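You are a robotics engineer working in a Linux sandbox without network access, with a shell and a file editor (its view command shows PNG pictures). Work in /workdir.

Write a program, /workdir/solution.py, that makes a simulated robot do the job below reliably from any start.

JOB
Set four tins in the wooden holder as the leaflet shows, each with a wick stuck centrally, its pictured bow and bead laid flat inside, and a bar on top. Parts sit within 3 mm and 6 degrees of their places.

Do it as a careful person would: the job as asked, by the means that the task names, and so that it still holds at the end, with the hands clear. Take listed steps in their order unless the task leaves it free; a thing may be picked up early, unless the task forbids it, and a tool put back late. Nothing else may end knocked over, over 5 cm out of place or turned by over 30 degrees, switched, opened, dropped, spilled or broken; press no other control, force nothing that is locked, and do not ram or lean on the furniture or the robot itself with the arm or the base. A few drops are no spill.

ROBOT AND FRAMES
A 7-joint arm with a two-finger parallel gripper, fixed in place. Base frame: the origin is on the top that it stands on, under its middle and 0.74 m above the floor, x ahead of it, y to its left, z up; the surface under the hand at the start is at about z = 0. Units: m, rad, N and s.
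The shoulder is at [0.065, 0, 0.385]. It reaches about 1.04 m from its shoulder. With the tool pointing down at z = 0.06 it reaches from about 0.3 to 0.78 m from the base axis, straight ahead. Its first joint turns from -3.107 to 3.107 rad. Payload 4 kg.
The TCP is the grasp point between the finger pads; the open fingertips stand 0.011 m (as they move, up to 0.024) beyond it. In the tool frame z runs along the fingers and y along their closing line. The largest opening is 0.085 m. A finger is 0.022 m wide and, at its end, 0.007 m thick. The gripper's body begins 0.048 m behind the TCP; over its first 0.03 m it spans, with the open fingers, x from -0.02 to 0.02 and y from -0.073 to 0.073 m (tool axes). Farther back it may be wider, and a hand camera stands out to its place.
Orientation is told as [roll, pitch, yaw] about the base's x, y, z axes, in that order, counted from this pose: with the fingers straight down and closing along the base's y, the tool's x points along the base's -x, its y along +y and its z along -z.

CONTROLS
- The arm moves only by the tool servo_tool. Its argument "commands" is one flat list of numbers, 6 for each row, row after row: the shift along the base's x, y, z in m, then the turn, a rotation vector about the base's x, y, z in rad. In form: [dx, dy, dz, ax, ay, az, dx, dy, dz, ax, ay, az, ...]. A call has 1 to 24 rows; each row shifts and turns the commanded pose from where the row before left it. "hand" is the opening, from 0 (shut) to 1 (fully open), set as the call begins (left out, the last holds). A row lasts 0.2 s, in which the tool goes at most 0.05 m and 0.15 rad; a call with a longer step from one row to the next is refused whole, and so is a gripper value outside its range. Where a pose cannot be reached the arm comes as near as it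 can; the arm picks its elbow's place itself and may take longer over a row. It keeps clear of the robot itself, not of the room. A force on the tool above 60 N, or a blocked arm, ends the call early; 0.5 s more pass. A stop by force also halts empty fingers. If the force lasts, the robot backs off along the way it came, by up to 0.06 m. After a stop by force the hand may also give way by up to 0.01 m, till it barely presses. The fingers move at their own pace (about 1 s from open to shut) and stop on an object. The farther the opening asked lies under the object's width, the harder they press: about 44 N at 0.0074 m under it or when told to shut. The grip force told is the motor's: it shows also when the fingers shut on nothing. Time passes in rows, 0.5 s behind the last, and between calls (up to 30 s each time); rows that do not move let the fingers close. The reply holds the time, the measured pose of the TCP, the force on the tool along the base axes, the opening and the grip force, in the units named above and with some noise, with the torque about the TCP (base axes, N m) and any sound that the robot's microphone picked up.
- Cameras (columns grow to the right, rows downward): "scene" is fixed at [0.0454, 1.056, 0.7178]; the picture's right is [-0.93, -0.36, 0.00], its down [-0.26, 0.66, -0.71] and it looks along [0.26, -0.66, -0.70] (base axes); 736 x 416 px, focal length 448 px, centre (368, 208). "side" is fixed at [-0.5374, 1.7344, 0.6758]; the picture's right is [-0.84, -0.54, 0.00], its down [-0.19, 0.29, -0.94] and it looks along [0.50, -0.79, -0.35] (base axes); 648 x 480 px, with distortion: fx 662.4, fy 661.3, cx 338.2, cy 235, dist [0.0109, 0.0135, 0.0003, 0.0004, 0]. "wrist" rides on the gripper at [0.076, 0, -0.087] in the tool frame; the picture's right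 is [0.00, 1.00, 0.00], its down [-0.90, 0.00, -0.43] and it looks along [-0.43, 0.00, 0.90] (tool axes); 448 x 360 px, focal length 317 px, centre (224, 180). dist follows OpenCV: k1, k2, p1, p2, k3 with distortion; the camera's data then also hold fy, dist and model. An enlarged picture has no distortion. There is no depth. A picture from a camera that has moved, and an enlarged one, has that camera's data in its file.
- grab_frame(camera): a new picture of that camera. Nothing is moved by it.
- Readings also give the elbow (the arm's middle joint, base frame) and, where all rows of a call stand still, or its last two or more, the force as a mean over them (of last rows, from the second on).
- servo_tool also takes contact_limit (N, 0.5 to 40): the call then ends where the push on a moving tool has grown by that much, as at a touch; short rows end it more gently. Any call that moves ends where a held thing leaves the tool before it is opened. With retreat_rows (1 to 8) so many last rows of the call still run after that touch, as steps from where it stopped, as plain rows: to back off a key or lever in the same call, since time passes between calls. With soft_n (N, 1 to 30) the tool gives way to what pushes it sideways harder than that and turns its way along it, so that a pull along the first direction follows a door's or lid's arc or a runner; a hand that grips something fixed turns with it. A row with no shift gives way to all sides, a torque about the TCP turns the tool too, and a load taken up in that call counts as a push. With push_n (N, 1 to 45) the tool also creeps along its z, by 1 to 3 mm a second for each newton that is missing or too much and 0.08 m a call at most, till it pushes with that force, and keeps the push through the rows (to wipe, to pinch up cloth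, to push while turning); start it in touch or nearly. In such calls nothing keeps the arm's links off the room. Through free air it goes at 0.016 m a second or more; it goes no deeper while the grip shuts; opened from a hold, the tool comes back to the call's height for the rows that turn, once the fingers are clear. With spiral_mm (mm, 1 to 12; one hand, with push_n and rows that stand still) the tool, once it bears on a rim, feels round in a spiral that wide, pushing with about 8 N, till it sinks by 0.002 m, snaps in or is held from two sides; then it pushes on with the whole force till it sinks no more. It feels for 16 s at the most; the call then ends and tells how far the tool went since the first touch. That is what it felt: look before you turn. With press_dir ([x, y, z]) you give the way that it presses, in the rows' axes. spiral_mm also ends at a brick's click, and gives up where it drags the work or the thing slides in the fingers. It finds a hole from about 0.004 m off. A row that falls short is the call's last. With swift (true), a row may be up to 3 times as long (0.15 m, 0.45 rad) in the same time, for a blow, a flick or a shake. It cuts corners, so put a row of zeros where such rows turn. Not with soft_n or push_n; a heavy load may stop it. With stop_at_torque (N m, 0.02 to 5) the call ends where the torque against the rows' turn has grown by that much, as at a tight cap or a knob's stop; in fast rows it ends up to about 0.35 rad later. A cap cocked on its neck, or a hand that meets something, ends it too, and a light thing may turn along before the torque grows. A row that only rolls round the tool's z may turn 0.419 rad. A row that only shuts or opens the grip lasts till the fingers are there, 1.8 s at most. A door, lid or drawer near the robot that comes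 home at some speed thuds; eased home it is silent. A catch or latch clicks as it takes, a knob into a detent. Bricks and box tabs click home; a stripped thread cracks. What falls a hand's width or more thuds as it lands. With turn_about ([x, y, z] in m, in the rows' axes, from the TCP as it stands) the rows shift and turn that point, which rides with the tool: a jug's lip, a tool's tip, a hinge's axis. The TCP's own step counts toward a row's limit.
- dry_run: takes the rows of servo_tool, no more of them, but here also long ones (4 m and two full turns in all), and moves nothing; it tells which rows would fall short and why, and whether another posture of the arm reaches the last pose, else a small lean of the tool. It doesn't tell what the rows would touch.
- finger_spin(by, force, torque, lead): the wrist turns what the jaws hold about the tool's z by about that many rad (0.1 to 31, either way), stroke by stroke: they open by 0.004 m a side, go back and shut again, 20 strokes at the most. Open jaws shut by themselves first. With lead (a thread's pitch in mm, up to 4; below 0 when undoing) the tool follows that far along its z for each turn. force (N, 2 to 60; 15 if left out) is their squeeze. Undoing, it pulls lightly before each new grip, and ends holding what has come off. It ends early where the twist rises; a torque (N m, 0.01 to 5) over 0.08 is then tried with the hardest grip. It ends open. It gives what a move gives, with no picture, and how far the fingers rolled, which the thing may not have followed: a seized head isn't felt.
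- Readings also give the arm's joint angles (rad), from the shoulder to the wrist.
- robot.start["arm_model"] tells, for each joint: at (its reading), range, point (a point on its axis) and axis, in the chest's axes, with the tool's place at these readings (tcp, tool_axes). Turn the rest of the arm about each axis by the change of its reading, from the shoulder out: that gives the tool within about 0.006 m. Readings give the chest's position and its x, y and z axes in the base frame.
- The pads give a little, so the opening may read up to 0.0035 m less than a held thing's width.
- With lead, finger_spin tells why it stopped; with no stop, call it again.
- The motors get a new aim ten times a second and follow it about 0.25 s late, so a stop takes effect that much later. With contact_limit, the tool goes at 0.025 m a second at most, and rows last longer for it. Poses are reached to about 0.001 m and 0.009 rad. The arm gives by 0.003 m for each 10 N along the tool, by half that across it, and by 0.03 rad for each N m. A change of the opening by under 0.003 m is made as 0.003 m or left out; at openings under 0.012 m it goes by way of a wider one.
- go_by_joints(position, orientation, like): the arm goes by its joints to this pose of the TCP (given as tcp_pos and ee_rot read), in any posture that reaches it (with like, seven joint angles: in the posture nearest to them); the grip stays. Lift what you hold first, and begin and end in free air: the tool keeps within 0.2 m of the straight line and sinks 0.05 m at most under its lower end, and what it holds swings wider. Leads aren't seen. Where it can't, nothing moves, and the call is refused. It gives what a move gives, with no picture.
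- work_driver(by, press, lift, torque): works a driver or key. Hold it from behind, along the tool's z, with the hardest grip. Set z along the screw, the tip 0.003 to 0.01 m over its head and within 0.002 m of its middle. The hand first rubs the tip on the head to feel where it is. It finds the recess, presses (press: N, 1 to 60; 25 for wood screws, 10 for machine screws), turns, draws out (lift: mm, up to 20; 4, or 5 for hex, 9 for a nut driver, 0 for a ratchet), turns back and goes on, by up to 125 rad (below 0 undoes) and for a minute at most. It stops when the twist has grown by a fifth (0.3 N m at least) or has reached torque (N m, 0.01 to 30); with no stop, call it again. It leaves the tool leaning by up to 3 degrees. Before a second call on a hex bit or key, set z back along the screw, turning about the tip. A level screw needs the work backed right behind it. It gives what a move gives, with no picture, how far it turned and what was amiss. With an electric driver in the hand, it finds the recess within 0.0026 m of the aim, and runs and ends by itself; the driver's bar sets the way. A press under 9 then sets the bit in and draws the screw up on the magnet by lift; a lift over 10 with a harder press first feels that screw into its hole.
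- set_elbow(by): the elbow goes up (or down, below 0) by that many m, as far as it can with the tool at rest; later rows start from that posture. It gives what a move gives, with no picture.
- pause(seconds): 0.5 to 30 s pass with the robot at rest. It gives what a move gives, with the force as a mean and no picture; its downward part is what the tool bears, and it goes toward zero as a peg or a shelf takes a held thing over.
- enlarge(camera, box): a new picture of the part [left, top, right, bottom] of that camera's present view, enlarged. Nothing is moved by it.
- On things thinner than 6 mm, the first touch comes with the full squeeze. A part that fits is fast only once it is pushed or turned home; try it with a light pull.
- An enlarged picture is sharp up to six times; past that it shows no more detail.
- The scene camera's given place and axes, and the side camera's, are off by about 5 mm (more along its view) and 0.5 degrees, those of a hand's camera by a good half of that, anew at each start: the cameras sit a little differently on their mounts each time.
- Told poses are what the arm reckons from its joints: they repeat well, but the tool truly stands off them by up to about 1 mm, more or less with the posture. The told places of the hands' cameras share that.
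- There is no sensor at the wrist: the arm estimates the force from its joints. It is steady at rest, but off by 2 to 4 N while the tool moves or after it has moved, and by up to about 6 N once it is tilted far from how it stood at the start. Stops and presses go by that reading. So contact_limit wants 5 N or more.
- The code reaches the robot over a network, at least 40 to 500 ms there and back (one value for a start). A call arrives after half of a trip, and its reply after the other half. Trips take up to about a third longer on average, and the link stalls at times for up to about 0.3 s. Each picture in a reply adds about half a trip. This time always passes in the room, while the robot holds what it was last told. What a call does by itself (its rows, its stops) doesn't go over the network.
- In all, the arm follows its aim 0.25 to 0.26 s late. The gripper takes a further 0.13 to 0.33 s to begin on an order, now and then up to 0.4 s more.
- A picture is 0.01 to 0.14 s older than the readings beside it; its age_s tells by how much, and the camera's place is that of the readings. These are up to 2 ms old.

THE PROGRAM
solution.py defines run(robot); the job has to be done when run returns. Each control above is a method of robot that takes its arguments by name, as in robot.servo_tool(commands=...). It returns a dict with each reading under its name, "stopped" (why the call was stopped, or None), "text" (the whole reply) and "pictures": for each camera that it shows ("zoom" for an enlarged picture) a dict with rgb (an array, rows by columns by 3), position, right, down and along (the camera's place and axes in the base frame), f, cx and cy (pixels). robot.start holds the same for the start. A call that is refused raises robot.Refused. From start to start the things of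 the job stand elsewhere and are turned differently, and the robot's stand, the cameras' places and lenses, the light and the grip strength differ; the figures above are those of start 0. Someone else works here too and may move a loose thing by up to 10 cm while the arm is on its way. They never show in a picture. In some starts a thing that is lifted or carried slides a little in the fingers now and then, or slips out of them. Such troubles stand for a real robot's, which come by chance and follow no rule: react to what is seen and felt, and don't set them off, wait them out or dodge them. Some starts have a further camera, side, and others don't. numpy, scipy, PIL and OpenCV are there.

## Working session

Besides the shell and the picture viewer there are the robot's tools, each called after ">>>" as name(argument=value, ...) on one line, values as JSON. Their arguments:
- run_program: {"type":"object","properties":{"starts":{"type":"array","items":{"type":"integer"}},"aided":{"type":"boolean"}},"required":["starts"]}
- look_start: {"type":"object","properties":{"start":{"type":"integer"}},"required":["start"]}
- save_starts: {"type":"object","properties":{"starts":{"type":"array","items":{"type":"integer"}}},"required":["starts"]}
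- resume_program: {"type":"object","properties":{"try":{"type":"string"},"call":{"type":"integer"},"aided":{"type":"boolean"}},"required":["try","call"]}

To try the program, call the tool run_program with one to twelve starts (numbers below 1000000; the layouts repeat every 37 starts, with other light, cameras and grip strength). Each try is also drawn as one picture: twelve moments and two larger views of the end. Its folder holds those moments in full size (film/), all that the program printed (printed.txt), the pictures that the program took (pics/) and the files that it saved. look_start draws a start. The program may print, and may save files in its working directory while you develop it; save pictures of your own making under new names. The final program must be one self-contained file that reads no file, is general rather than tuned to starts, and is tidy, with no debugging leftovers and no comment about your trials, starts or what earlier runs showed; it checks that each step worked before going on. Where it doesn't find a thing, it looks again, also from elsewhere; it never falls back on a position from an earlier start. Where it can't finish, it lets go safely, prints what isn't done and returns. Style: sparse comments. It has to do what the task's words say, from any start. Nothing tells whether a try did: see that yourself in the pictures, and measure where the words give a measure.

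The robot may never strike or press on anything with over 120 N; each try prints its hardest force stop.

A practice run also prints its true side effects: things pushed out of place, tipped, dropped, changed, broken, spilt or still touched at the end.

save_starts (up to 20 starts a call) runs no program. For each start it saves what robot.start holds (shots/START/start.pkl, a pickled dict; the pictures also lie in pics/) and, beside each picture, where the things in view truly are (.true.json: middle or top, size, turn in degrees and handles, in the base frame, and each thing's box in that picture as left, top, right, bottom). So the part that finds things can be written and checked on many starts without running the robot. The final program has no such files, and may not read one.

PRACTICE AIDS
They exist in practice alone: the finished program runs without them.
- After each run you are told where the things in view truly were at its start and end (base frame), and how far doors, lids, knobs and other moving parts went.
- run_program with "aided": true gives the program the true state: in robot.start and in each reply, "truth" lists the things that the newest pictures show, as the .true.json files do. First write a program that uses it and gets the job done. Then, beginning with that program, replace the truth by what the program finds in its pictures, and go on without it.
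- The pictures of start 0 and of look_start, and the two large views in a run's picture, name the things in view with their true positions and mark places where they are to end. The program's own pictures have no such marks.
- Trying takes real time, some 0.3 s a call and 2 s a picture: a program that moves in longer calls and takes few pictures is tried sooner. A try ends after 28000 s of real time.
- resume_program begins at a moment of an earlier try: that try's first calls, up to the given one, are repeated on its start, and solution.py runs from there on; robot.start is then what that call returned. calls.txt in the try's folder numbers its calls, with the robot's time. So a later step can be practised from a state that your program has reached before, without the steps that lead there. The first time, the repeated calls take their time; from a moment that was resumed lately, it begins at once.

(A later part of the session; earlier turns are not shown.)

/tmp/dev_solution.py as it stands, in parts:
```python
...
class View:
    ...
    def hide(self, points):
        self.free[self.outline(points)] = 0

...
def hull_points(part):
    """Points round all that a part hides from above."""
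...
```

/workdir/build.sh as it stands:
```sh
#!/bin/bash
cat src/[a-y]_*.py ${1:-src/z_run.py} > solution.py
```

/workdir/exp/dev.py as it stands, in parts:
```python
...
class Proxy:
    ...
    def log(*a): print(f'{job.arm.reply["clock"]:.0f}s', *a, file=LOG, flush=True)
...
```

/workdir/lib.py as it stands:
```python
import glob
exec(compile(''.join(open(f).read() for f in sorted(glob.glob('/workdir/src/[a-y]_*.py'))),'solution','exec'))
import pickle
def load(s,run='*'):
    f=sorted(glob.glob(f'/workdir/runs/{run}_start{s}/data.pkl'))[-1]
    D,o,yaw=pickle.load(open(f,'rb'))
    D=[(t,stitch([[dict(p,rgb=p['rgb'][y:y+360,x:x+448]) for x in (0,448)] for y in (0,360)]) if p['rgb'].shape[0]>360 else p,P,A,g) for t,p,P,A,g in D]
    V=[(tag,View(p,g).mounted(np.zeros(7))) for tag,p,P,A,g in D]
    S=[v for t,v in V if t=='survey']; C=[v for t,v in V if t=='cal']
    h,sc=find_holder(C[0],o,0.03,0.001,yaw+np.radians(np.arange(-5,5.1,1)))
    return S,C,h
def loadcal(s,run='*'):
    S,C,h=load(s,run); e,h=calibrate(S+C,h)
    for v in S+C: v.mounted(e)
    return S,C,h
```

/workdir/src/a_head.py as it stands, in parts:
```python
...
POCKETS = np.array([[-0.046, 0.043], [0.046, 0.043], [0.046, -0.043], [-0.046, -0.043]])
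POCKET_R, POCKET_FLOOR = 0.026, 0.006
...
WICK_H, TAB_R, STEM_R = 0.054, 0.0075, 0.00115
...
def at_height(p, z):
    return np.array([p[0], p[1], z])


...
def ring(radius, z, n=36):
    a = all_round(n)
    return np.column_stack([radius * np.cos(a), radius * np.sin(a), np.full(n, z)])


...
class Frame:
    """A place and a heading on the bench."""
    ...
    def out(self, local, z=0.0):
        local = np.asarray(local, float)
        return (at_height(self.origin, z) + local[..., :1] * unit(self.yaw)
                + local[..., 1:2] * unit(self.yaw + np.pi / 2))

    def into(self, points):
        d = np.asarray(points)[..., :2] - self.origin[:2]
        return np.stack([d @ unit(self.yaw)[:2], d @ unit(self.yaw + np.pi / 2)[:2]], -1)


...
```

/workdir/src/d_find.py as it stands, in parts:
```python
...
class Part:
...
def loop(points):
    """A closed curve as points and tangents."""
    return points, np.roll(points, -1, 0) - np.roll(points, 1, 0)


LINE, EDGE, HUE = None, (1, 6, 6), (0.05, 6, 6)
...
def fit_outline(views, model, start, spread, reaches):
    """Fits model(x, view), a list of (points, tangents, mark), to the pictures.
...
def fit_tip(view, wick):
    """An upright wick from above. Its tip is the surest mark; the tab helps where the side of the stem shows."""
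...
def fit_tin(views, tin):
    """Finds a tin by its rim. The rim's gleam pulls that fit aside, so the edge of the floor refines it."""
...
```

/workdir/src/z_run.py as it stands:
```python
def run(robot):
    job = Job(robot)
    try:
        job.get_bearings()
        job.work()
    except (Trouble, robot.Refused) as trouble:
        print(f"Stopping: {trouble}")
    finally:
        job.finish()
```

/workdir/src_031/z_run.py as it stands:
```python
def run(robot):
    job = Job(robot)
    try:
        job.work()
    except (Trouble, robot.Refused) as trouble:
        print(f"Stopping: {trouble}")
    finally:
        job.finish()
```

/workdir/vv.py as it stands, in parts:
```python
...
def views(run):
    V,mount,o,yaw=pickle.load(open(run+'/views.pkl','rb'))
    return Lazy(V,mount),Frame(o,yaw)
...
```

>>> run_program(starts=[44,58,61,47,50,54], aided=true)

```text
start 44: the program ran to its end; ended at 2791 s after 1619 calls; force stops 0; side effects: none; picture: runs/108_start44/film.png
truly, at the start (base frame, m): unwicked tin middle [0.147, 0.636, 0.013], turned 106.0 degrees; tabbed wick middle [0.111, 0.25, 0.027], turned 172.0 degrees; puffy black bow middle [0.251, 0.247, 0.008], turned -80.0 degrees; large yellow bead middle [0.209, 0.201, 0.011], turned -90.0 degrees; wick bar middle [0.351, 0.48, 0.006], turned 100.0 degrees; unwicked tin middle [0.489, 0.673, 0.013], turned 3.0 degrees; tabbed wick middle [0.366, 0.173, 0.027], turned 12.0 degrees; puffy red bow middle [0.167, 0.247, 0.008], turned -105.0 degrees; large green bead middle [0.293, 0.201, 0.011], turned -90.0 degrees; wick bar middle [0.253, 0.562, 0.006], turned 114.0 degrees; unwicked tin middle [0.093, 0.33, 0.013], turned -83.0 degrees; tabbed wick middle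 [0.179, 0.135, 0.007], turned 0.0 degrees; puffy blue bow middle [0.293, 0.247, 0.008], turned -90.0 degrees; large pink bead middle [0.167, 0.201, 0.011], turned -90.0 degrees; wick bar middle [0.069, 0.717, 0.006], turned 166.0 degrees; unwicked tin middle [0.06, 0.42, 0.013], turned 48.0 degrees
truly, at the end (base frame, m): unwicked tin middle [0.282, 0.443, 0.019], turned 91.0 degrees; tabbed wick middle [0.279, 0.357, 0.035], turned 155.0 degrees; puffy black bow middle [0.294, 0.443, 0.013], turned -90.0 degrees; large yellow bead middle [0.267, 0.443, 0.016], turned -148.0 degrees; wick bar middle [0.188, 0.357, 0.035], turned -89.0 degrees; unwicked tin middle [0.19, 0.357, 0.019], turned -15.0 degrees; tabbed wick middle [0.188, 0.443, 0.035], turned 68.0 degrees; puffy red bow middle [0.293, 0.356, 0.013], turned -92.0 degrees; large green bead middle [0.267, 0.357, 0.016], turned -106.0 degrees; wick bar middle [0.281, 0.443, 0.035], turned 90.0 degrees; unwicked tin middle [0.282, 0.357, 0.019], turned -74.0 degrees; tabbed wick middle [0.188, 0.357, 0.035], turned -143.0 degrees; puffy blue bow middle [0.202, 0.442, 0.013], turned -92.0 degrees; large pink bead middle [0.176, 0.442, 0.016], turned -105.0 degrees; wick bar middle [0.28, 0.357, 0.035], turned 91.0 degrees; unwicked tin middle [0.19, 0.443, 0.019], turned 32.0 degrees
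All four tins are ready.
real 1271

start 58: the program ran to its end; ended at 1482 s after 1127 calls; force stops 0; side effects: none; picture: runs/108_start58/film.png
truly, at the start (base frame, m): unwicked tin middle [0.303, 0.697, 0.013], turned -4.0 degrees; tabbed wick middle [0.405, 0.229, 0.027], turned 125.0 degrees; puffy black bow middle [0.301, 0.297, 0.008], turned -80.0 degrees; large yellow bead middle [0.259, 0.251, 0.011], turned -90.0 degrees; wick bar middle [0.436, 0.446, 0.006], turned 101.0 degrees; unwicked tin middle [0.11, 0.697, 0.013], turned -157.0 degrees; tabbed wick middle [0.175, 0.388, 0.027], turned -167.0 degrees; puffy red bow middle [0.217, 0.297, 0.008], turned -105.0 degrees; large green bead middle [0.343, 0.251, 0.011], turned -90.0 degrees; wick bar middle [0.23, 0.785, 0.006], turned 106.0 degrees; unwicked tin middle [0.41, 0.637, 0.013], turned 42.0 degrees; tabbed wick middle [0.171, 0.316, 0.027], turned 75.0 degrees; puffy blue bow middle [0.343, 0.297, 0.008], turned -90.0 degrees; large pink bead middle [0.217, 0.251, 0.011], turned -90.0 degrees; wick bar middle [0.133, 0.584, 0.006], turned 50.0 degrees; unwicked tin middle [0.207, 0.678, 0.013], turned 5.0 degrees
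truly, at the end (base frame, m): unwicked tin middle [0.24, 0.408, 0.019], turned -24.0 degrees; tabbed wick middle [0.33, 0.407, 0.035], turned -123.0 degrees; puffy black bow middle [0.344, 0.493, 0.013], turned -88.0 degrees; large yellow bead middle [0.318, 0.493, 0.016], turned -150.0 degrees; wick bar middle [0.331, 0.407, 0.035], turned 90.0 degrees; unwicked tin middle [0.332, 0.493, 0.019], turned 174.0 degrees; tabbed wick middle [0.238, 0.407, 0.035], turned -157.0 degrees; puffy red bow middle [0.344, 0.408, 0.013], turned -90.0 degrees; large green bead middle [0.319, 0.407, 0.016], turned -149.0 degrees; wick bar middle [0.239, 0.407, 0.035], turned 90.0 degrees; unwicked tin middle [0.332, 0.408, 0.019], turned 54.0 degrees; tabbed wick middle [0.33, 0.492, 0.035], turned 66.0 degrees; puffy blue bow middle [0.25, 0.492, 0.013], turned -90.0 degrees; large pink bead middle [0.225, 0.493, 0.016], turned -148.0 degrees; wick bar middle [0.239, 0.493, 0.035], turned 90.0 degrees; unwicked tin middle [0.239, 0.493, 0.019], turned 5.0 degrees
bow 2: the grip on a bow failed
All four tins are ready.
real 768

start 61: the program ran to its end; ended at 2325 s after 1476 calls; force stops 0; side effects: none; picture: runs/108_start61/film.png
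truly, at the start (base frame, m): unwicked tin middle [0.491, 0.415, 0.013], turned 83.0 degrees; tabbed wick middle [0.501, -0.026, 0.027], turned 79.0 degrees; puffy black bow middle [0.494, 0.138, 0.008], turned -125.0 degrees; large yellow bead middle [0.431, 0.136, 0.011], turned -135.0 degrees; wick bar middle [0.816, 0.255, 0.006], turned 88.0 degrees; unwicked tin middle [0.813, 0.467, 0.013], turned 128.0 degrees; tabbed wick middle [0.598, 0.204, 0.033], turned -135.0 degrees; puffy red bow middle [0.434, 0.197, 0.008], turned -150.0 degrees; large green bead middle [0.491, 0.076, 0.011], turned -135.0 degrees; wick bar middle [0.794, 0.344, 0.006], turned -133.0 degrees; unwicked tin middle [0.749, 0.199, 0.013], turned 110.0 degrees; tabbed wick middle [0.523, 0.169, 0.027], turned -61.0 degrees; puffy blue bow middle [0.524, 0.108, 0.008], turned -135.0 degrees; large pink bead middle [0.402, 0.165, 0.011], turned -135.0 degrees; wick bar middle [0.705, 0.399, 0.006], turned 90.0 degrees; unwicked tin middle [0.642, 0.124, 0.013], turned -169.0 degrees
truly, at the end (base frame, m): unwicked tin middle [0.589, 0.32, 0.019], turned 65.0 degrees; tabbed wick middle [0.587, 0.321, 0.035], turned 117.0 degrees; puffy black bow middle [0.662, 0.247, 0.013], turned -136.0 degrees; large yellow bead middle [0.646, 0.264, 0.016], turned 169.0 degrees; wick bar middle [0.527, 0.26, 0.035], turned 45.0 degrees; unwicked tin middle [0.528, 0.26, 0.019], turned -127.0 degrees; tabbed wick middle [0.527, 0.261, 0.035], turned -110.0 degrees; puffy red bow middle [0.602, 0.186, 0.013], turned -137.0 degrees; large green bead middle [0.584, 0.204, 0.016], turned 168.0 degrees; wick bar middle [0.655, 0.256, 0.035], turned -134.0 degrees; unwicked tin middle [0.654,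 0.255, 0.019], turned 122.0 degrees; tabbed wick middle [0.592, 0.196, 0.035], turned -26.0 degrees; puffy blue bow middle [0.597, 0.311, 0.013], turned -135.0 degrees; large pink bead middle [0.579, 0.33, 0.016], turned 137.0 degrees; wick bar middle [0.592, 0.195, 0.035], turned 46.0 degrees; unwicked tin middle [0.593, 0.195, 0.019], turned -142.0 degrees
bow 4: the bow has slid in the fingers
bow 4: the grip on a bow failed
All four tins are ready.
real 1042

start 47: the program ran to its end; ended at 1419 s after 1050 calls; force stops 0; side effects: none; picture: runs/108_start47/film.png
truly, at the start (base frame, m): unwicked tin middle [0.251, 0.614, 0.013], turned -44.0 degrees; tabbed wick middle [0.349, 0.382, 0.027], turned 28.0 degrees; puffy black bow middle [0.251, 0.297, 0.008], turned -80.0 degrees; large yellow bead middle [0.209, 0.251, 0.011], turned -90.0 degrees; wick bar middle [0.384, 0.724, 0.006], turned -51.0 degrees; unwicked tin middle [-0.011, 0.599, 0.013], turned -161.0 degrees; tabbed wick middle [0.366, 0.26, 0.027], turned 114.0 degrees; puffy red bow middle [0.167, 0.297, 0.008], turned -105.0 degrees; large green bead middle [0.293, 0.251, 0.011], turned -90.0 degrees; wick bar middle [0.402, 0.482, 0.006], turned -105.0 degrees; unwicked tin middle [0.059, 0.398, 0.013], turned 29.0 degrees; tabbed wick middle [0.362, 0.194, 0.027], turned 32.0 degrees; puffy blue bow middle [0.293, 0.297, 0.008], turned -90.0 degrees; large pink bead middle [0.167, 0.251, 0.011], turned -90.0 degrees; wick bar middle [0.154, 0.619, 0.006], turned -100.0 degrees; unwicked tin middle [0.19, 0.732, 0.013], turned -125.0 degrees
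truly, at the end (base frame, m): unwicked tin middle [0.282, 0.493, 0.019], turned -59.0 degrees; tabbed wick middle [0.28, 0.407, 0.035], turned 64.0 degrees; puffy black bow middle [0.294, 0.493, 0.013], turned -90.0 degrees; large yellow bead middle [0.268, 0.493, 0.016], turned -147.0 degrees; wick bar middle [0.188, 0.407, 0.035], turned -90.0 degrees; unwicked tin middle [0.282, 0.406, 0.019], turned 158.0 degrees; tabbed wick middle [0.28, 0.494, 0.035], turned 160.0 degrees; puffy red bow middle [0.294, 0.407, 0.013], turned -90.0 degrees; large green bead middle [0.267, 0.406, 0.016], turned -146.0 degrees; wick bar middle [0.28, 0.494, 0.035], turned -90.0 degrees; unwicked tin middle [0.19, 0.493, 0.019], turned 15.0 degrees; tabbed wick middle [0.188, 0.493, 0.035], turned 93.0 degrees; puffy blue bow middle [0.202, 0.493, 0.013], turned -90.0 degrees; large pink bead middle [0.176, 0.493, 0.016], turned -119.0 degrees; wick bar middle [0.189, 0.493, 0.035], turned -90.0 degrees; unwicked tin middle [0.19, 0.407, 0.019], turned -126.0 degrees
All four tins are ready.
real 728

start 50: the program ran to its end; ended at 2135 s after 1800 calls; force stops 0; side effects: none; picture: runs/108_start50/film.png
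truly, at the start (base frame, m): unwicked tin middle [0.348, -0.074, 0.013], turned -37.0 degrees; tabbed wick middle [0.089, -0.29, 0.027], turned 32.0 degrees; puffy black bow middle [0.247, -0.251, 0.008], turned -170.0 degrees; large yellow bead middle [0.201, -0.209, 0.011], turned 180.0 degrees; wick bar middle [0.557, -0.331, 0.006], turned 106.0 degrees; unwicked tin middle [0.642, -0.171, 0.013], turned 143.0 degrees; tabbed wick middle [0.278, -0.37, 0.027], turned -133.0 degrees; puffy red bow middle [0.247, -0.167, 0.008], turned 165.0 degrees; large green bead middle [0.201, -0.293, 0.011], turned -180.0 degrees; wick bar middle [0.696, -0.435, 0.006], turned 36.0 degrees; unwicked tin middle [0.695, -0.264, 0.013], turned 80.0 degrees; tabbed wick middle [0.299, -0.318, 0.027], turned 14.0 degrees; puffy blue bow middle [0.247, -0.293, 0.008], turned -180.0 degrees; large pink bead middle [0.201, -0.167, 0.011], turned -180.0 degrees; wick bar middle [0.386, -0.383, 0.006], turned 155.0 degrees; unwicked tin middle [0.542, -0.229, 0.013], turned 115.0 degrees
truly, at the end (base frame, m): unwicked tin middle [0.443, -0.19, 0.019], turned -59.0 degrees; tabbed wick middle [0.357, -0.28, 0.035], turned 117.0 degrees; puffy black bow middle [0.443, -0.293, 0.013], turned 180.0 degrees; large yellow bead middle [0.443, -0.268, 0.016], turned 153.0 degrees; wick bar middle [0.442, -0.28, 0.035], turned 180.0 degrees; unwicked tin middle [0.443, -0.282, 0.019], turned 127.0 degrees; tabbed wick middle [0.443, -0.188, 0.035], turned -19.0 degrees; puffy red bow middle [0.357, -0.294, 0.013], turned 179.0 degrees; large green bead middle [0.358, -0.268, 0.016], turned 163.0 degrees; wick bar middle [0.357, -0.188, 0.035], turned 1.0 degrees; unwicked tin middle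 [0.357, -0.19, 0.019], turned 64.0 degrees; tabbed wick middle [0.443, -0.281, 0.035], turned 71.0 degrees; puffy blue bow middle [0.443, -0.201, 0.013], turned -179.0 degrees; large pink bead middle [0.443, -0.175, 0.016], turned 87.0 degrees; wick bar middle [0.442, -0.189, 0.035], turned 179.0 degrees; unwicked tin middle [0.357, -0.282, 0.019], turned 114.0 degrees
All four tins are ready.
real 1069

start 54: the program ran to its end; ended at 1396 s after 973 calls; force stops 0; side effects: none; picture: runs/108_start54/film.png
truly, at the start (base frame, m): unwicked tin middle [0.559, 0.328, 0.013], turned 7.0 degrees; tabbed wick middle [0.322, 0.1, 0.027], turned 30.0 degrees; puffy black bow middle [0.423, -0.003, 0.008], turned -125.0 degrees; large yellow bead middle [0.361, -0.006, 0.011], turned -135.0 degrees; wick bar middle [0.729, 0.336, 0.006], turned 148.0 degrees; unwicked tin middle [0.794, 0.196, 0.013], turned -52.0 degrees; tabbed wick middle [0.468, 0.011, 0.027], turned 127.0 degrees; puffy red bow middle [0.364, 0.056, 0.008], turned -150.0 degrees; large green bead middle [0.42, -0.065, 0.011], turned -135.0 degrees; wick bar middle [0.655, 0.155, 0.006], turned 120.0 degrees; unwicked tin middle [0.594, 0.459, 0.013], turned 36.0 degrees; tabbed wick middle [0.301, -0.072, 0.033], turned -180.0 degrees; puffy blue bow middle [0.453, -0.033, 0.008], turned -135.0 degrees; large pink bead middle [0.331, 0.024, 0.011], turned -135.0 degrees; wick bar middle [0.739, 0.148, 0.006], turned -24.0 degrees; unwicked tin middle [0.675, 0.251, 0.013], turned -89.0 degrees
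truly, at the end (base frame, m): unwicked tin middle [0.518, 0.179, 0.019], turned -12.0 degrees; tabbed wick middle [0.522, 0.054, 0.035], turned 66.0 degrees; puffy black bow middle [0.591, 0.105, 0.013], turned -136.0 degrees; large yellow bead middle [0.573, 0.124, 0.016], turned -159.0 degrees; wick bar middle [0.456, 0.118, 0.035], turned -135.0 degrees; unwicked tin middle [0.457, 0.118, 0.019], turned -54.0 degrees; tabbed wick middle [0.517, 0.18, 0.035], turned 161.0 degrees; puffy red bow middle [0.532, 0.045, 0.013], turned -135.0 degrees; large green bead middle [0.514, 0.063, 0.016], turned -150.0 degrees; wick bar middle [0.523, 0.054, 0.035], turned -135.0 degrees; unwicked tin middle [0.523, 0.053, 0.019], turned -38.0 degrees; tabbed wick middle [0.456, 0.119, 0.035], turned -117.0 degrees; puffy blue bow middle [0.526, 0.171, 0.013], turned -137.0 degrees; large pink bead middle [0.508, 0.189, 0.016], turned 168.0 degrees; wick bar middle [0.583, 0.115, 0.035], turned 45.0 degrees; unwicked tin middle [0.583, 0.114, 0.019], turned -88.0 degrees
All four tins are ready.
real 689
```

```bash
cd /workdir; ls runs/108_start44 runs/108_start44/film | grep -v state_ | tr '\n' ' '; cat > summ <<'E'
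#!/bin/bash
# summ RUN: events and last inspections
for d in runs/$1_start*; do echo "== ${d#runs/}"; grep -E 'lifts|W (secure|press_home|drag|push|centre|withdraw|rake|tip_out)|^!!|parked' $d/log.txt | awk '{ if ($1=="!!") printf "[%s] ", substr($0,4,40); else if ($2=="lifts") printf "%s%s ", substr($3,1,1), ($4?"t":""); else if ($2=="parked") printf "p "; else if ($3=="withdraw") printf "%s%s%s ", $3,$4,$5; else printf "%s%s ", substr($3,1,6), ($3=="rake"?"-"$4:$4) }'; echo; grep INSPECT $d/log.txt | tail -4 | sed 's/.*INSPECT #[0-9]* //; s/\[[^]]*\] //g; s/ s[01]\.[0-9]*//g; s/ 0\.0 m/ m/g; s/  */ /g'; done
E
chmod +x summ; ./summ 108; python beads3.py 5.5 108 | grep -c .;  python beads3.py 5.5 108 | grep TIP
```

```text
runs/108_start44: calls.txt film film.png log.txt pics printed.txt solution.py survey1.pkl survey2.pkl survey3.pkl trace.txt views.pkl  runs/108_start44/film: 00_0s.png 01_51s.png 02_104s.png 03_266s.png 04_414s.png 05_660s.png 06_903s.png 07_1110s.png 08_1366s.png 09_1865s.png 10_2293s.png 11_2791s.png == 108_start44
rake-tin T T centre1 p T rake-wick p p T p drag3 secure3 Tt p withdraw2('bead',) p withdraw2('bead',) p centre2 drag2 secure2 Tt withdraw2('bead',) p centre2 drag2 secure2 Tt p [All four tins are ready.] [real 1271] 
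0 | tin m0.16 t0 | wick m0.92 t0 | bow -2.3 m0.85 t0 | bead m0.54 t0 | bar 0.5 m0.66
1 | tin m0.15 t0 | wick m0.91 | bow -0.2 m0.86 t0 | bead m0.71 t0 | bar 0.2 m0.43 t0
2 | tin m0.05 t0 | wick m0.77 t0 | bow -2.1 m0.94 t0 | bead m0.83 t0 | bar 0.8 m0.55 t0
3 | tin m0.09 t0 | wick m0.58 t0 | bow -1.0 m0.93 | bead m0.88 | bar 0.6 m0.67 t0
== 108_start47
T T T p p T drag0 secure0 Tt drag2 secure2 Tt centre2 p [All four tins are ready.] [real 728] 
0 | tin m0.14 t0 | wick m0.64 t0 | bow -0.3 m0.84 t0 | bead m0.39 t0 | bar 0.3 m0.42 t0
1 | tin m0.06 t0 | wick m0.82 t0 | bow -0.2 m0.82 t0 | bead m0.38 t0 | bar 0.5 m0.62 t0
2 | tin m0.25 t0 | wick m0.72 t0 | bow -0.4 m0.94 t0 | bead m0.70 t0 | bar -0.4 m0.59
3 | tin m0.19 t0 | wick m0.80 | bow -1.9 m0.86 | bead m0.58 | bar 0.1 m0.63 t0
== 108_start50
T centre0 withdraw0('wick',) T T T centre2 T p centre3 tip_ou3 withdraw3('tin', secure3 Tt p p withdraw0('bead',) p tip_ou0 withdraw0('tin', withdraw0('wick',) F secure0 press_0 Tt p p drag0 secure0 Ft secure0 press_0 Tt p [All four tins are ready.] [real 1069] 
0 | tin m0.19 t0 | wick m0.81 t0 | bow 1.2 m0.72 t0 | bead m0.95 t0 | bar -0.5 m0.55 t0
1 | tin m0.14 t0 | wick m0.72 t0 | bow m0.89 t6 | bead m0.45 t0 | bar m0.66 t0
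2 | tin m0.05 t0 | wick m0.66 t0 | bow -0.6 m0.90 t0 | bead m0.61 t0 | bar 0.7 m0.39
3 | tin m0.10 t0 | wick m0.87 | bow 0.7 m0.69 | bead m0.72 | bar 0.8 m0.46 t0
== 108_start54
T T T T drag1 secure1 Tt centre3 drag3 secure3 Tt p [All four tins are ready.] [real 689] 
0 | tin m0.08 t0 | wick m0.75 t0 | bow -1.7 m0.91 t5 | bead m0.78 t0 | bar -0.1 m0.58
1 | tin m0.11 t0 | wick m0.72 | bow -1.3 m0.79 t0 | bead m0.55 t0 | bar 0.6 m0.54 t0
2 | tin m0.17 t0 | wick m0.53 t0 | bow -0.1 m0.92 t5 | bead m0.39 t0 | bar -0.0 m0.32 t0
3 | tin m0.04 t0 | wick m0.68 t0 | bow -1.3 m0.90 | bead m0.42 | bar 0.2 m0.40 t0
== 108_start58
T T T withdraw2('wick',) T T [bow 2: the grip on a bow failed] centre3 drag3 secure3 Tt p [All four tins are ready.] [real 768] 
0 | tin m0.20 t0 | wick m0.71 | bow -0.5 m0.96 t6 | bead m0.82 t0 | bar m0.44 t0
1 | tin m0.22 t0 | wick m0.74 t0 | bow 1.6 m0.87 t0 | bead m0.44 t0 | bar 0.1 m0.58
2 | tin m0.14 t0 | wick m0.55 t0 | bow -0.4 m0.89 t5 | bead m0.14 t0 | bar -0.1 m0.43 t0
3 | tin m0.20 t0 | wick m0.64 t0 | bow -0.7 m0.94 | bead m0.65 | bar m0.39 t0
== 108_start61
p p T T T T push0 drag2 secure2 Tt drag2 secure2 Tt [bow 4: the bow has slid in the fingers] p [bow 4: the grip on a bow failed] drag3 secure3 Tt withdraw0('bead',) p withdraw0('bead',) p drag0 secure0 Tt drag0 secure0 Tt drag0 secure0 Tt p p p [All four tins are ready.] [real 1042] 
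0 | tin m0.26 t0 | wick m0.59 t0 | bow 0.4 m0.90 t0 | bead m0.72 t0 | bar 0.2 m0.36
1 | tin m0.08 t0 | wick m0.60 | bow -1.3 m0.96 t6 | bead m0.21 t0 | bar 0.6 m0.47 t0
2 | tin m0.13 t0 | wick m0.69 t0 | bow -1.7 m0.87 t0 | bead m0.41 t0 | bar 0.7 m0.56 t0
3 | tin m0.06 t0 | wick m0.67 t0 | bow 0.4 m0.88 | bead m0.72 | bar 0.5 m0.39 t0
30
44 2203 2 2.3 tip 9.9 rel (-4.8, 0.9) gaps 12.7 15.6 15.6 15.6 11.5 11.5 mv ( 0.3,-0.1) ( 0.2, 0.8) dtin (-1.0, 0.2) dbow ( 0.0,-0.1) bead (-15.3, 0.9) TIP
```

```bash
cd /workdir; f(){ grep -E "INSPECT #[0-9]+ $2|withdraw $2|W [a-z_]+ $2" runs/108_start$1/log.txt | sed 's/INSPECT #\([0-9]*\) /#\1 /; s/ s[01]\.[0-9]*//g; s/ 0\.0 m/ m/g; s/  */ /g; s/\[ /[/g; s/ t0//g' | cut -c1-170; }; f 44 2 | tail -n +3 | head -22; echo; f 61 0 | tail -n +3 | head -18; echo; f 50 3 | head -9; echo; f 50 0 | head -22
```

```text
1443s #78 2 | tin [0.32 -0.58] m0.22 | wick [-2.15 -0.52] m0.82 | bow [11.23 -0.44] -3.0 m0.78
1821s #109 2 | tin [0.37 -0.59] m0.23 | wick [-1.77 -0.66] m0.71 | bow [11.28 -0.44] -3.0 m1.01 | bead [-14.61 -0.5 ] m0.79
1821s W withdraw 2 ('bead',)
1865s #112 2 | tin [-0.46 -0.7 ] m0.28 | wick [-2.53 -0.69] m0.87 | bow [10.48 -0.37] -1.9 m0.93
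1938s #120 2 | tin [-0.61 0.22] m0.21 | wick [-2.72 0.09] m0.91 | bow [10.33 0.69] -1.9 m0.93 | bead [-15.6 0.33] m1.01
1938s W withdraw 2 ('bead',)
1984s #123 2 | tin [-0.77 -0.27] m0.27 | wick [-2.83 -0.27] m0.95 | bow [10.19 0.18] -1.8 m0.92
1984s W centre 2 
2022s #128 2 | tin [-0.3 -0.02] m0.10 | wick [-2.45 -0.07] m0.82 | bow [12.39 0.62] -2.3 m1.21
2022s W drag 2 
2064s #130 2 | tin [-0.74 0.05] m0.25 | wick [-2.9 -0.03] m0.97 | bow [10.18 0.25] -0.4 m0.87
2064s W secure 2 
2098s #135 2 | tin [0.53 0.12] m0.18 | wick [-1.88 0.77] m0.83 | bow [11.44 0.39] -0.0 m0.83
2203s #143 2 | tin [-0.44 0.3 ] m0.18 | wick [-2.73 0.78] m0.95 | bow [10.48 0.43] -2.4 m0.68 | bead [-15.76 1.22] minf t38
2203s W withdraw 2 ('bead',)
2250s #146 2 | tin [-0.56 -0.29] m0.21 | wick [-2.66 -0.09] m0.89 | bow [10.5 -0.78] -3.6 m0.74
2250s W centre 2 
2277s #150 2 | tin [-0.16 -0.09] m0.06 | wick [-2.3 0.08] m0.77 | bow [11.68 -0.65] -4.2 m0.95
2277s W drag 2 
2314s #152 2 | tin [-0.26 -0.23] m0.12 | wick [-2.35 -0.12] m0.78 | bow [10.62 -0.75] -1.6 m0.91
2314s W secure 2 
2343s #157 2 | tin [-0.12 -0.03] m0.04 | wick [-2.3 0.06] m0.77 | bow [10.79 -0.64] -2.1 m0.71

760s #60 0 | tin [0.54 0.56] m0.26 | wick [-0.96 0.42] m0.50 | bow [10.73 0.34] -0.8 m0.97 t6
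760s W push 0 7.8
785s #63 0 | tin [0.5 0.55] m0.25 | wick [-0.98 0.42] m0.50 | bow [10.76 0.34] 0.1 m0.96 t6
1389s #118 0 | tin [0.4 0.41] m0.19 | wick [-1.02 0.18] m0.48 | bow [10.47 -0.02] -1.6 m1.02 t6 | bead [-13.75 0.9 ] m0.54
1389s W withdraw 0 ('bead',)
1428s #121 0 | tin [0.08 0.15] m0.06 | wick [-1.4 0.12] m0.49 | bow [11.17 -0.17] -1.9 m0.95 t5
1510s #129 0 | tin [0.21 0.66] m0.23 | wick [-1.25 0.57] m0.49 | bow [12.23 -0.25] -1.9 m1.06 | bead [-13.21 1.42] m0.52
1510s W withdraw 0 ('bead',)
1552s #132 0 | tin [-0.09 0.2 ] m0.07 | wick [-1.6 0.18] m0.54 | bow [11.98 -0.69] -2.0 m1.05
1552s W drag 0 
1581s #134 0 | tin [-0.12 0.12] m0.06 | wick [-1.57 -0.01] m0.52 | bow [11.42 -1.35] -0.4 m0.98
1581s W secure 0 
1635s #139 0 | tin [-0.12 0.48] m0.17 | wick [-1.56 0.28] m0.53 | bow [11.44 -0.81] 0.5 m0.96
1635s W drag 0 
1660s #141 0 | tin [-0.14 0.48] m0.17 | wick [-1.62 0.32] m0.55 | bow [11.71 -0.2 ] 0.4 m0.97
1660s W secure 0 
1698s #146 0 | tin [-0.23 -0.11] m0.09 | wick [-1.72 -0.33] m0.58 | bow [11.62 -0.82] 0.4 m0.97
1698s W drag 0 

284s #15 3 | tin [-0.15 -0.38] m0.14
616s #75 3 | tin [0.5 0.1] m0.17 | wick [-1.81 -0.56] m0.80
788s #96 3 | tin [0.62 -0.43] m0.25 | wick [-1.85 -1.21] m0.86 | bow [11.55 -0.57] -0.1 m0.87
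788s W centre 3 
812s #101 3 | tin [0.22 0.28] m0.12 | wick [-2.83 -0.05] m1.02 | bow [11.23 0.08] -0.3 m0.76
812s W tip_out 3 
833s W withdraw 3 ('tin', 'wick', 'bow', 'bead', 'bar')
939s #103 3 | tin [-0.35 -0.17] m0.13 | wick [-2.75 -0.81] m0.96
939s W secure 3 

180s #3 0 | tin [-0.43 0.04] m0.14
327s #23 0 | tin [-0.36 0.18] m0.14 | wick [-2.76 -0.46] m0.93
327s W centre 0 
350s #28 0 | tin [0.37 0.22] m0.14 | wick [-2.55 -0.51] m1.00
350s W withdraw 0 ('wick',)
411s #38 0 | tin [0.11 -0.06] m0.04 | wick [-1.64 1.49] m0.78
657s #80 0 | tin [0.6 -0.18] m0.21 | wick [-1.95 1.05] m0.95 | bow [11.67 -0.41] m0.90
1196s #131 0 | tin [0.27 -0.39] m0.16 | wick [-2.65 0.77] m1.05 | bow [11.38 -0.65] m0.83 | bead [-15. -1.59] m0.98
1196s W withdraw 0 ('bead',)
1228s #134 0 | tin [-0.52 -0.04] m0.17 | wick [-3.42 1.17] m1.21 | bow [10.64 -0.12] 0.6 m0.74
1228s W tip_out 0 
1246s W withdraw 0 ('tin', 'wick', 'bow', 'bead', 'bar')
1361s #136 0 | tin [-0.64 0.22] m0.23 | wick [-3.53 1.36] m1.26
1361s W withdraw 0 ('wick',)
1462s #154 0 | tin [-0.28 -0.41] m0.17 | wick [-2.29 -0.69] m0.80
1462s W secure 0 
1462s W press_home 0 
1504s #159 0 | tin [-0.37 -0.12] m0.13 | wick [-2.62 -0.3 ] m0.88
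1651s #173 0 | tin [0.25 -0.41] m0.16 | wick [-1.94 -0.53] m0.73 | bow [11.56 -1.2 ] 1.3 m0.94
1651s W drag 0 
1671s #175 0 | tin [0.23 -0.39] m0.15 | wick [-1.97 -0.47] m0.73 | bow [11.31 -0.51] 0.4 m0.80
1671s W secure 0 
```

```bash
cd /workdir; ./build.sh; cat > tabs.py <<'E'
from vv import *
import glob,sys,collections
rows=[]
for run in sorted(glob.glob('runs/108_start*'))+['runs/107_start20','runs/107_start25']:
    V,h=views(run); epoch=collections.Counter()
    for l in open(run+'/log.txt'):
        m=re.search(r'PLAN (\d) wick|W (?:press_home|tip_out) (\d)',l)
        if m: epoch[int(m[1] or m[2])]+=1
        m=re.search(r'INSPECT #(\d+) (\d)',l)
        if not m or 'wick' not in l or 'bar' in l: continue
        n,k=int(m[1]),int(m[2]); P={a:np.array(b.split(),float)/1000 for a,b in re.findall(r'\| (\w+) \[(.*?)\]',l)}
        v=V[n]; tin=fit_tin([v],Part('tin',h.out(POCKETS[k]+P['tin'],POCKET_FLOOR)))
        off=tin.foot-h.out(POCKETS[k]+P['tin'],POCKET_FLOOR)
        tip=fit_tip(v,Part('wick',h.out(POCKETS[k]+P['wick'],0.008)+off))
        for kind in ('bow','bead'):
            if kind in P: v.hide(hull_points(Part(kind,h.out(POCKETS[k]+P[kind],0.008)+off,h.yaw)))
        pts,tan=loop(ring(TAB_R,0.0008,60))
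        x,sh=fit_outline([v],lambda x,view:[(at_height(x,0.008)+pts,tan,EDGE)],tip.foot[:2],np.array([0.002,0.002]),(0.0012,0.0008,0.0005))
        f=Frame(tin.foot,h.yaw)
        rows.append((run,k,epoch[k],len(P),*f.into(tip.foot)*1000,*f.into(at_height(x,0))*1000,sh[0]))
pickle.dump(rows,open('tabs.pkl','wb'))
G=collections.defaultdict(list)
for r in rows: G[r[:3]].append(r[3:])
A=np.array([r[3:] for r in rows])
for n in (2,3,4):
    a=A[A[:,0]==n]; print(n,len(a),'tab-tip mean',(a[:,3:5]-a[:,1:3]).mean(0),'sd',(a[:,3:5]-a[:,1:3]).std(0),'share',np.percentile(a[:,5],[5,50]))
D=np.vstack([np.array(g)[:,1:5]-np.array(g)[:,1:5].mean(0) for g in G.values() if len(g)>2]); print('repeat sd tip,tab',D.std(0),len(D), 'mean of both',((D[:,:2]+D[:,2:])/2).std(0))
for key in [('runs/108_start50',0,2),('runs/108_start50',3,1),('runs/108_start44',2,1)]: print(key); print(np.array(G[key]).T)
E
python tabs.py
```

```text
2 50 tab-tip mean [0.12 0.08] sd [0.17 0.14] share [0.96 1.  ]
3 108 tab-tip mean [0.36 0.07] sd [0.2  0.21] share [0.95 1.  ]
4 42 tab-tip mean [0.36 0.09] sd [0.29 0.22] share [0.96 1.  ]
repeat sd tip,tab [0.17 0.2  0.16 0.18] 193 mean of both [0.13 0.18]
('runs/108_start50', 0, 2)
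[[ 2.    3.    4.    3.  ]
 [-1.76 -2.59 -2.95 -2.91]
 [ 1.56  1.22  1.15  1.21]
 [-1.66 -2.19 -2.41 -2.32]
 [ 1.41  1.53  0.91  1.19]
 [ 1.    1.    1.    1.  ]]
('runs/108_start50', 3, 1)
[[ 2.    3.    3.  ]
 [-2.32 -2.49 -3.08]
 [-0.68 -0.75 -0.4 ]
 [-2.   -2.54 -2.55]
 [-0.51 -0.56 -0.56]
 [ 0.99  0.97  0.95]]
('runs/108_start44', 2, 1)
[]
```

```bash
cd /workdir && wc -l src/*.py && ls && cat build.sh && cat src/a_head.py
```

```text
   113 src/a_head.py
   233 src/b_hand.py
   181 src/c_view.py
   670 src/d_find.py
   221 src/e_world.py
   192 src/f_grips.py
  1256 src/g_job.py
     9 src/z_run.py
  2875 total
an1.py
an2.py
an3.py
an4.py
an5.py
an6.py
an7.py
an8.py
base.py
beads.py
beads2.py
beads3.py
brief
build.sh
cl
dbgplan.py
e0.npy
ed.py
exp
last
lg
lib.py
mk4.sh
mkdrops.py
off.py
pics
presses.py
res.sh
res1.sh
rods.py
runs
shots
solution.py
src
src_031
src_bak_042
src_bak_065
src_bak_071
src_bak_078
src_bak_082
src_bak_088
src_bak_094
src_bak_095
st.py
start0
stats.py
stock.py
summ
t1.py
t2.py
t7.py
t8.py
t9.py
t_b.py
t_b4.py
t_bore.py
t_bore2.py
t_tin.py
t_tin2.py
t_w.py
t_wall.py
tabs.pkl
tabs.py
tl.py
tools.py
tr
turn_bars4.pkl
unused.py
vv.py
#!/bin/bash
cat src/[a-y]_*.py ${1:-src/z_run.py} > solution.py
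"""Sets four candle tins in their holder, each with a wick, a bow, a bead and a bar."""
import itertools
from collections import Counter
from dataclasses import dataclass, field, replace
from functools import cached_property, partial

import cv2
import numpy as np
from scipy import ndimage
from scipy.optimize import least_squares
from scipy.spatial import cKDTree
from scipy.spatial.transform import Rotation

UP = np.array([0.0, 0.0, 1.0])

# Sizes in metres. The holder's x runs from a label to its pocket, its y along the bars.
HOLDER_LOW, HOLDER_HIGH, HOLDER_TOP = np.array([-0.099, -0.0885]), np.array([0.0885, 0.0885]), 0.014
POCKETS = np.array([[-0.046, 0.043], [0.046, 0.043], [0.046, -0.043], [-0.046, -0.043]])
POCKET_R, POCKET_FLOOR = 0.026, 0.006
LABELS, LABEL_HALF = POCKETS + [-0.041, 0.0], np.array([0.0076, 0.024])
DISCS, SYMBOLS = LABELS + [0.0, -0.0134], LABELS + [0.0, 0.0091]
TIN_R, TIN_FOOT_R, TIN_H, TIN_FLOOR, FLOOR_R = 0.029, 0.023, 0.026, 0.002, 0.0221
WICK_H, TAB_R, STEM_R = 0.054, 0.0075, 0.00115
BAR_HALF, BAR_H = np.array([0.038, 0.007]), 0.011
BEAD_R, BEAD_MID, BEAD_H, BORE_R = 0.0074, 0.007, 0.014, 0.0009
BOW_HALF, BOW_H = np.array([0.0065, 0.0115]), 0.008


class Trouble(Exception):
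    """A step did not work out."""


def unit(angle):
    return np.array([np.cos(angle), np.sin(angle), 0.0])


def normal(v):
    return v / (np.linalg.norm(v, axis=-1, keepdims=True) + 1e-12)


def wrap(angle):
    return (angle + np.pi) % (2 * np.pi) - np.pi


def heading(v):
    return np.arctan2(v[1], v[0])


def turn(rotvec):
    return Rotation.from_rotvec(rotvec).as_matrix()


def at_height(p, z):
    return np.array([p[0], p[1], z])


def apart(a, b):
    return float(np.hypot(a[0] - b[0], a[1] - b[1]))


def all_round(count=24):
    return np.arange(count) * 2 * np.pi / count


def ring(radius, z, n=36):
    a = all_round(n)
    return np.column_stack([radius * np.cos(a), radius * np.sin(a), np.full(n, z)])


def corners(low, high):
    return np.array(list(itertools.product(*zip(low, high))), float)


def lattice(low, high, step):
    axes = [np.linspace(a, b, int(np.ceil((b - a) / step)) + 1) for a, b in zip(low, high)]
    return np.stack(np.meshgrid(*axes), -1).reshape(-1, len(axes))


@dataclass
class Frame:
    """A place and a heading on the bench."""
    origin: np.ndarray
    yaw: float = 0.0

    def out(self, local, z=0.0):
        local = np.asarray(local, float)
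        return (at_height(self.origin, z) + local[..., :1] * unit(self.yaw)
                + local[..., 1:2] * unit(self.yaw + np.pi / 2))

    def into(self, points):
        d = np.asarray(points)[..., :2] - self.origin[:2]
        return np.stack([d @ unit(self.yaw)[:2], d @ unit(self.yaw + np.pi / 2)[:2]], -1)


class Grid:
    """A square raster about the origin of a frame; columns follow its x and rows its y."""

    def __init__(self, frame, half, step):
        self.frame, self.step, self.mid = frame, step, int(round(half / step))
        axis = np.arange(-self.mid, self.mid + 1) * step
        self.local = np.stack(np.meshgrid(axis, axis), -1)
        self.shape = self.local.shape[:2]

    def points(self, z):
        return self.frame.out(self.local, z)

    def place(self, col, row, z=0.0):
        return self.frame.out((np.array([col, row]) - self.mid) * self.step, z)

    def cell(self, points):
        return self.frame.into(points) / self.step + self.mid
```

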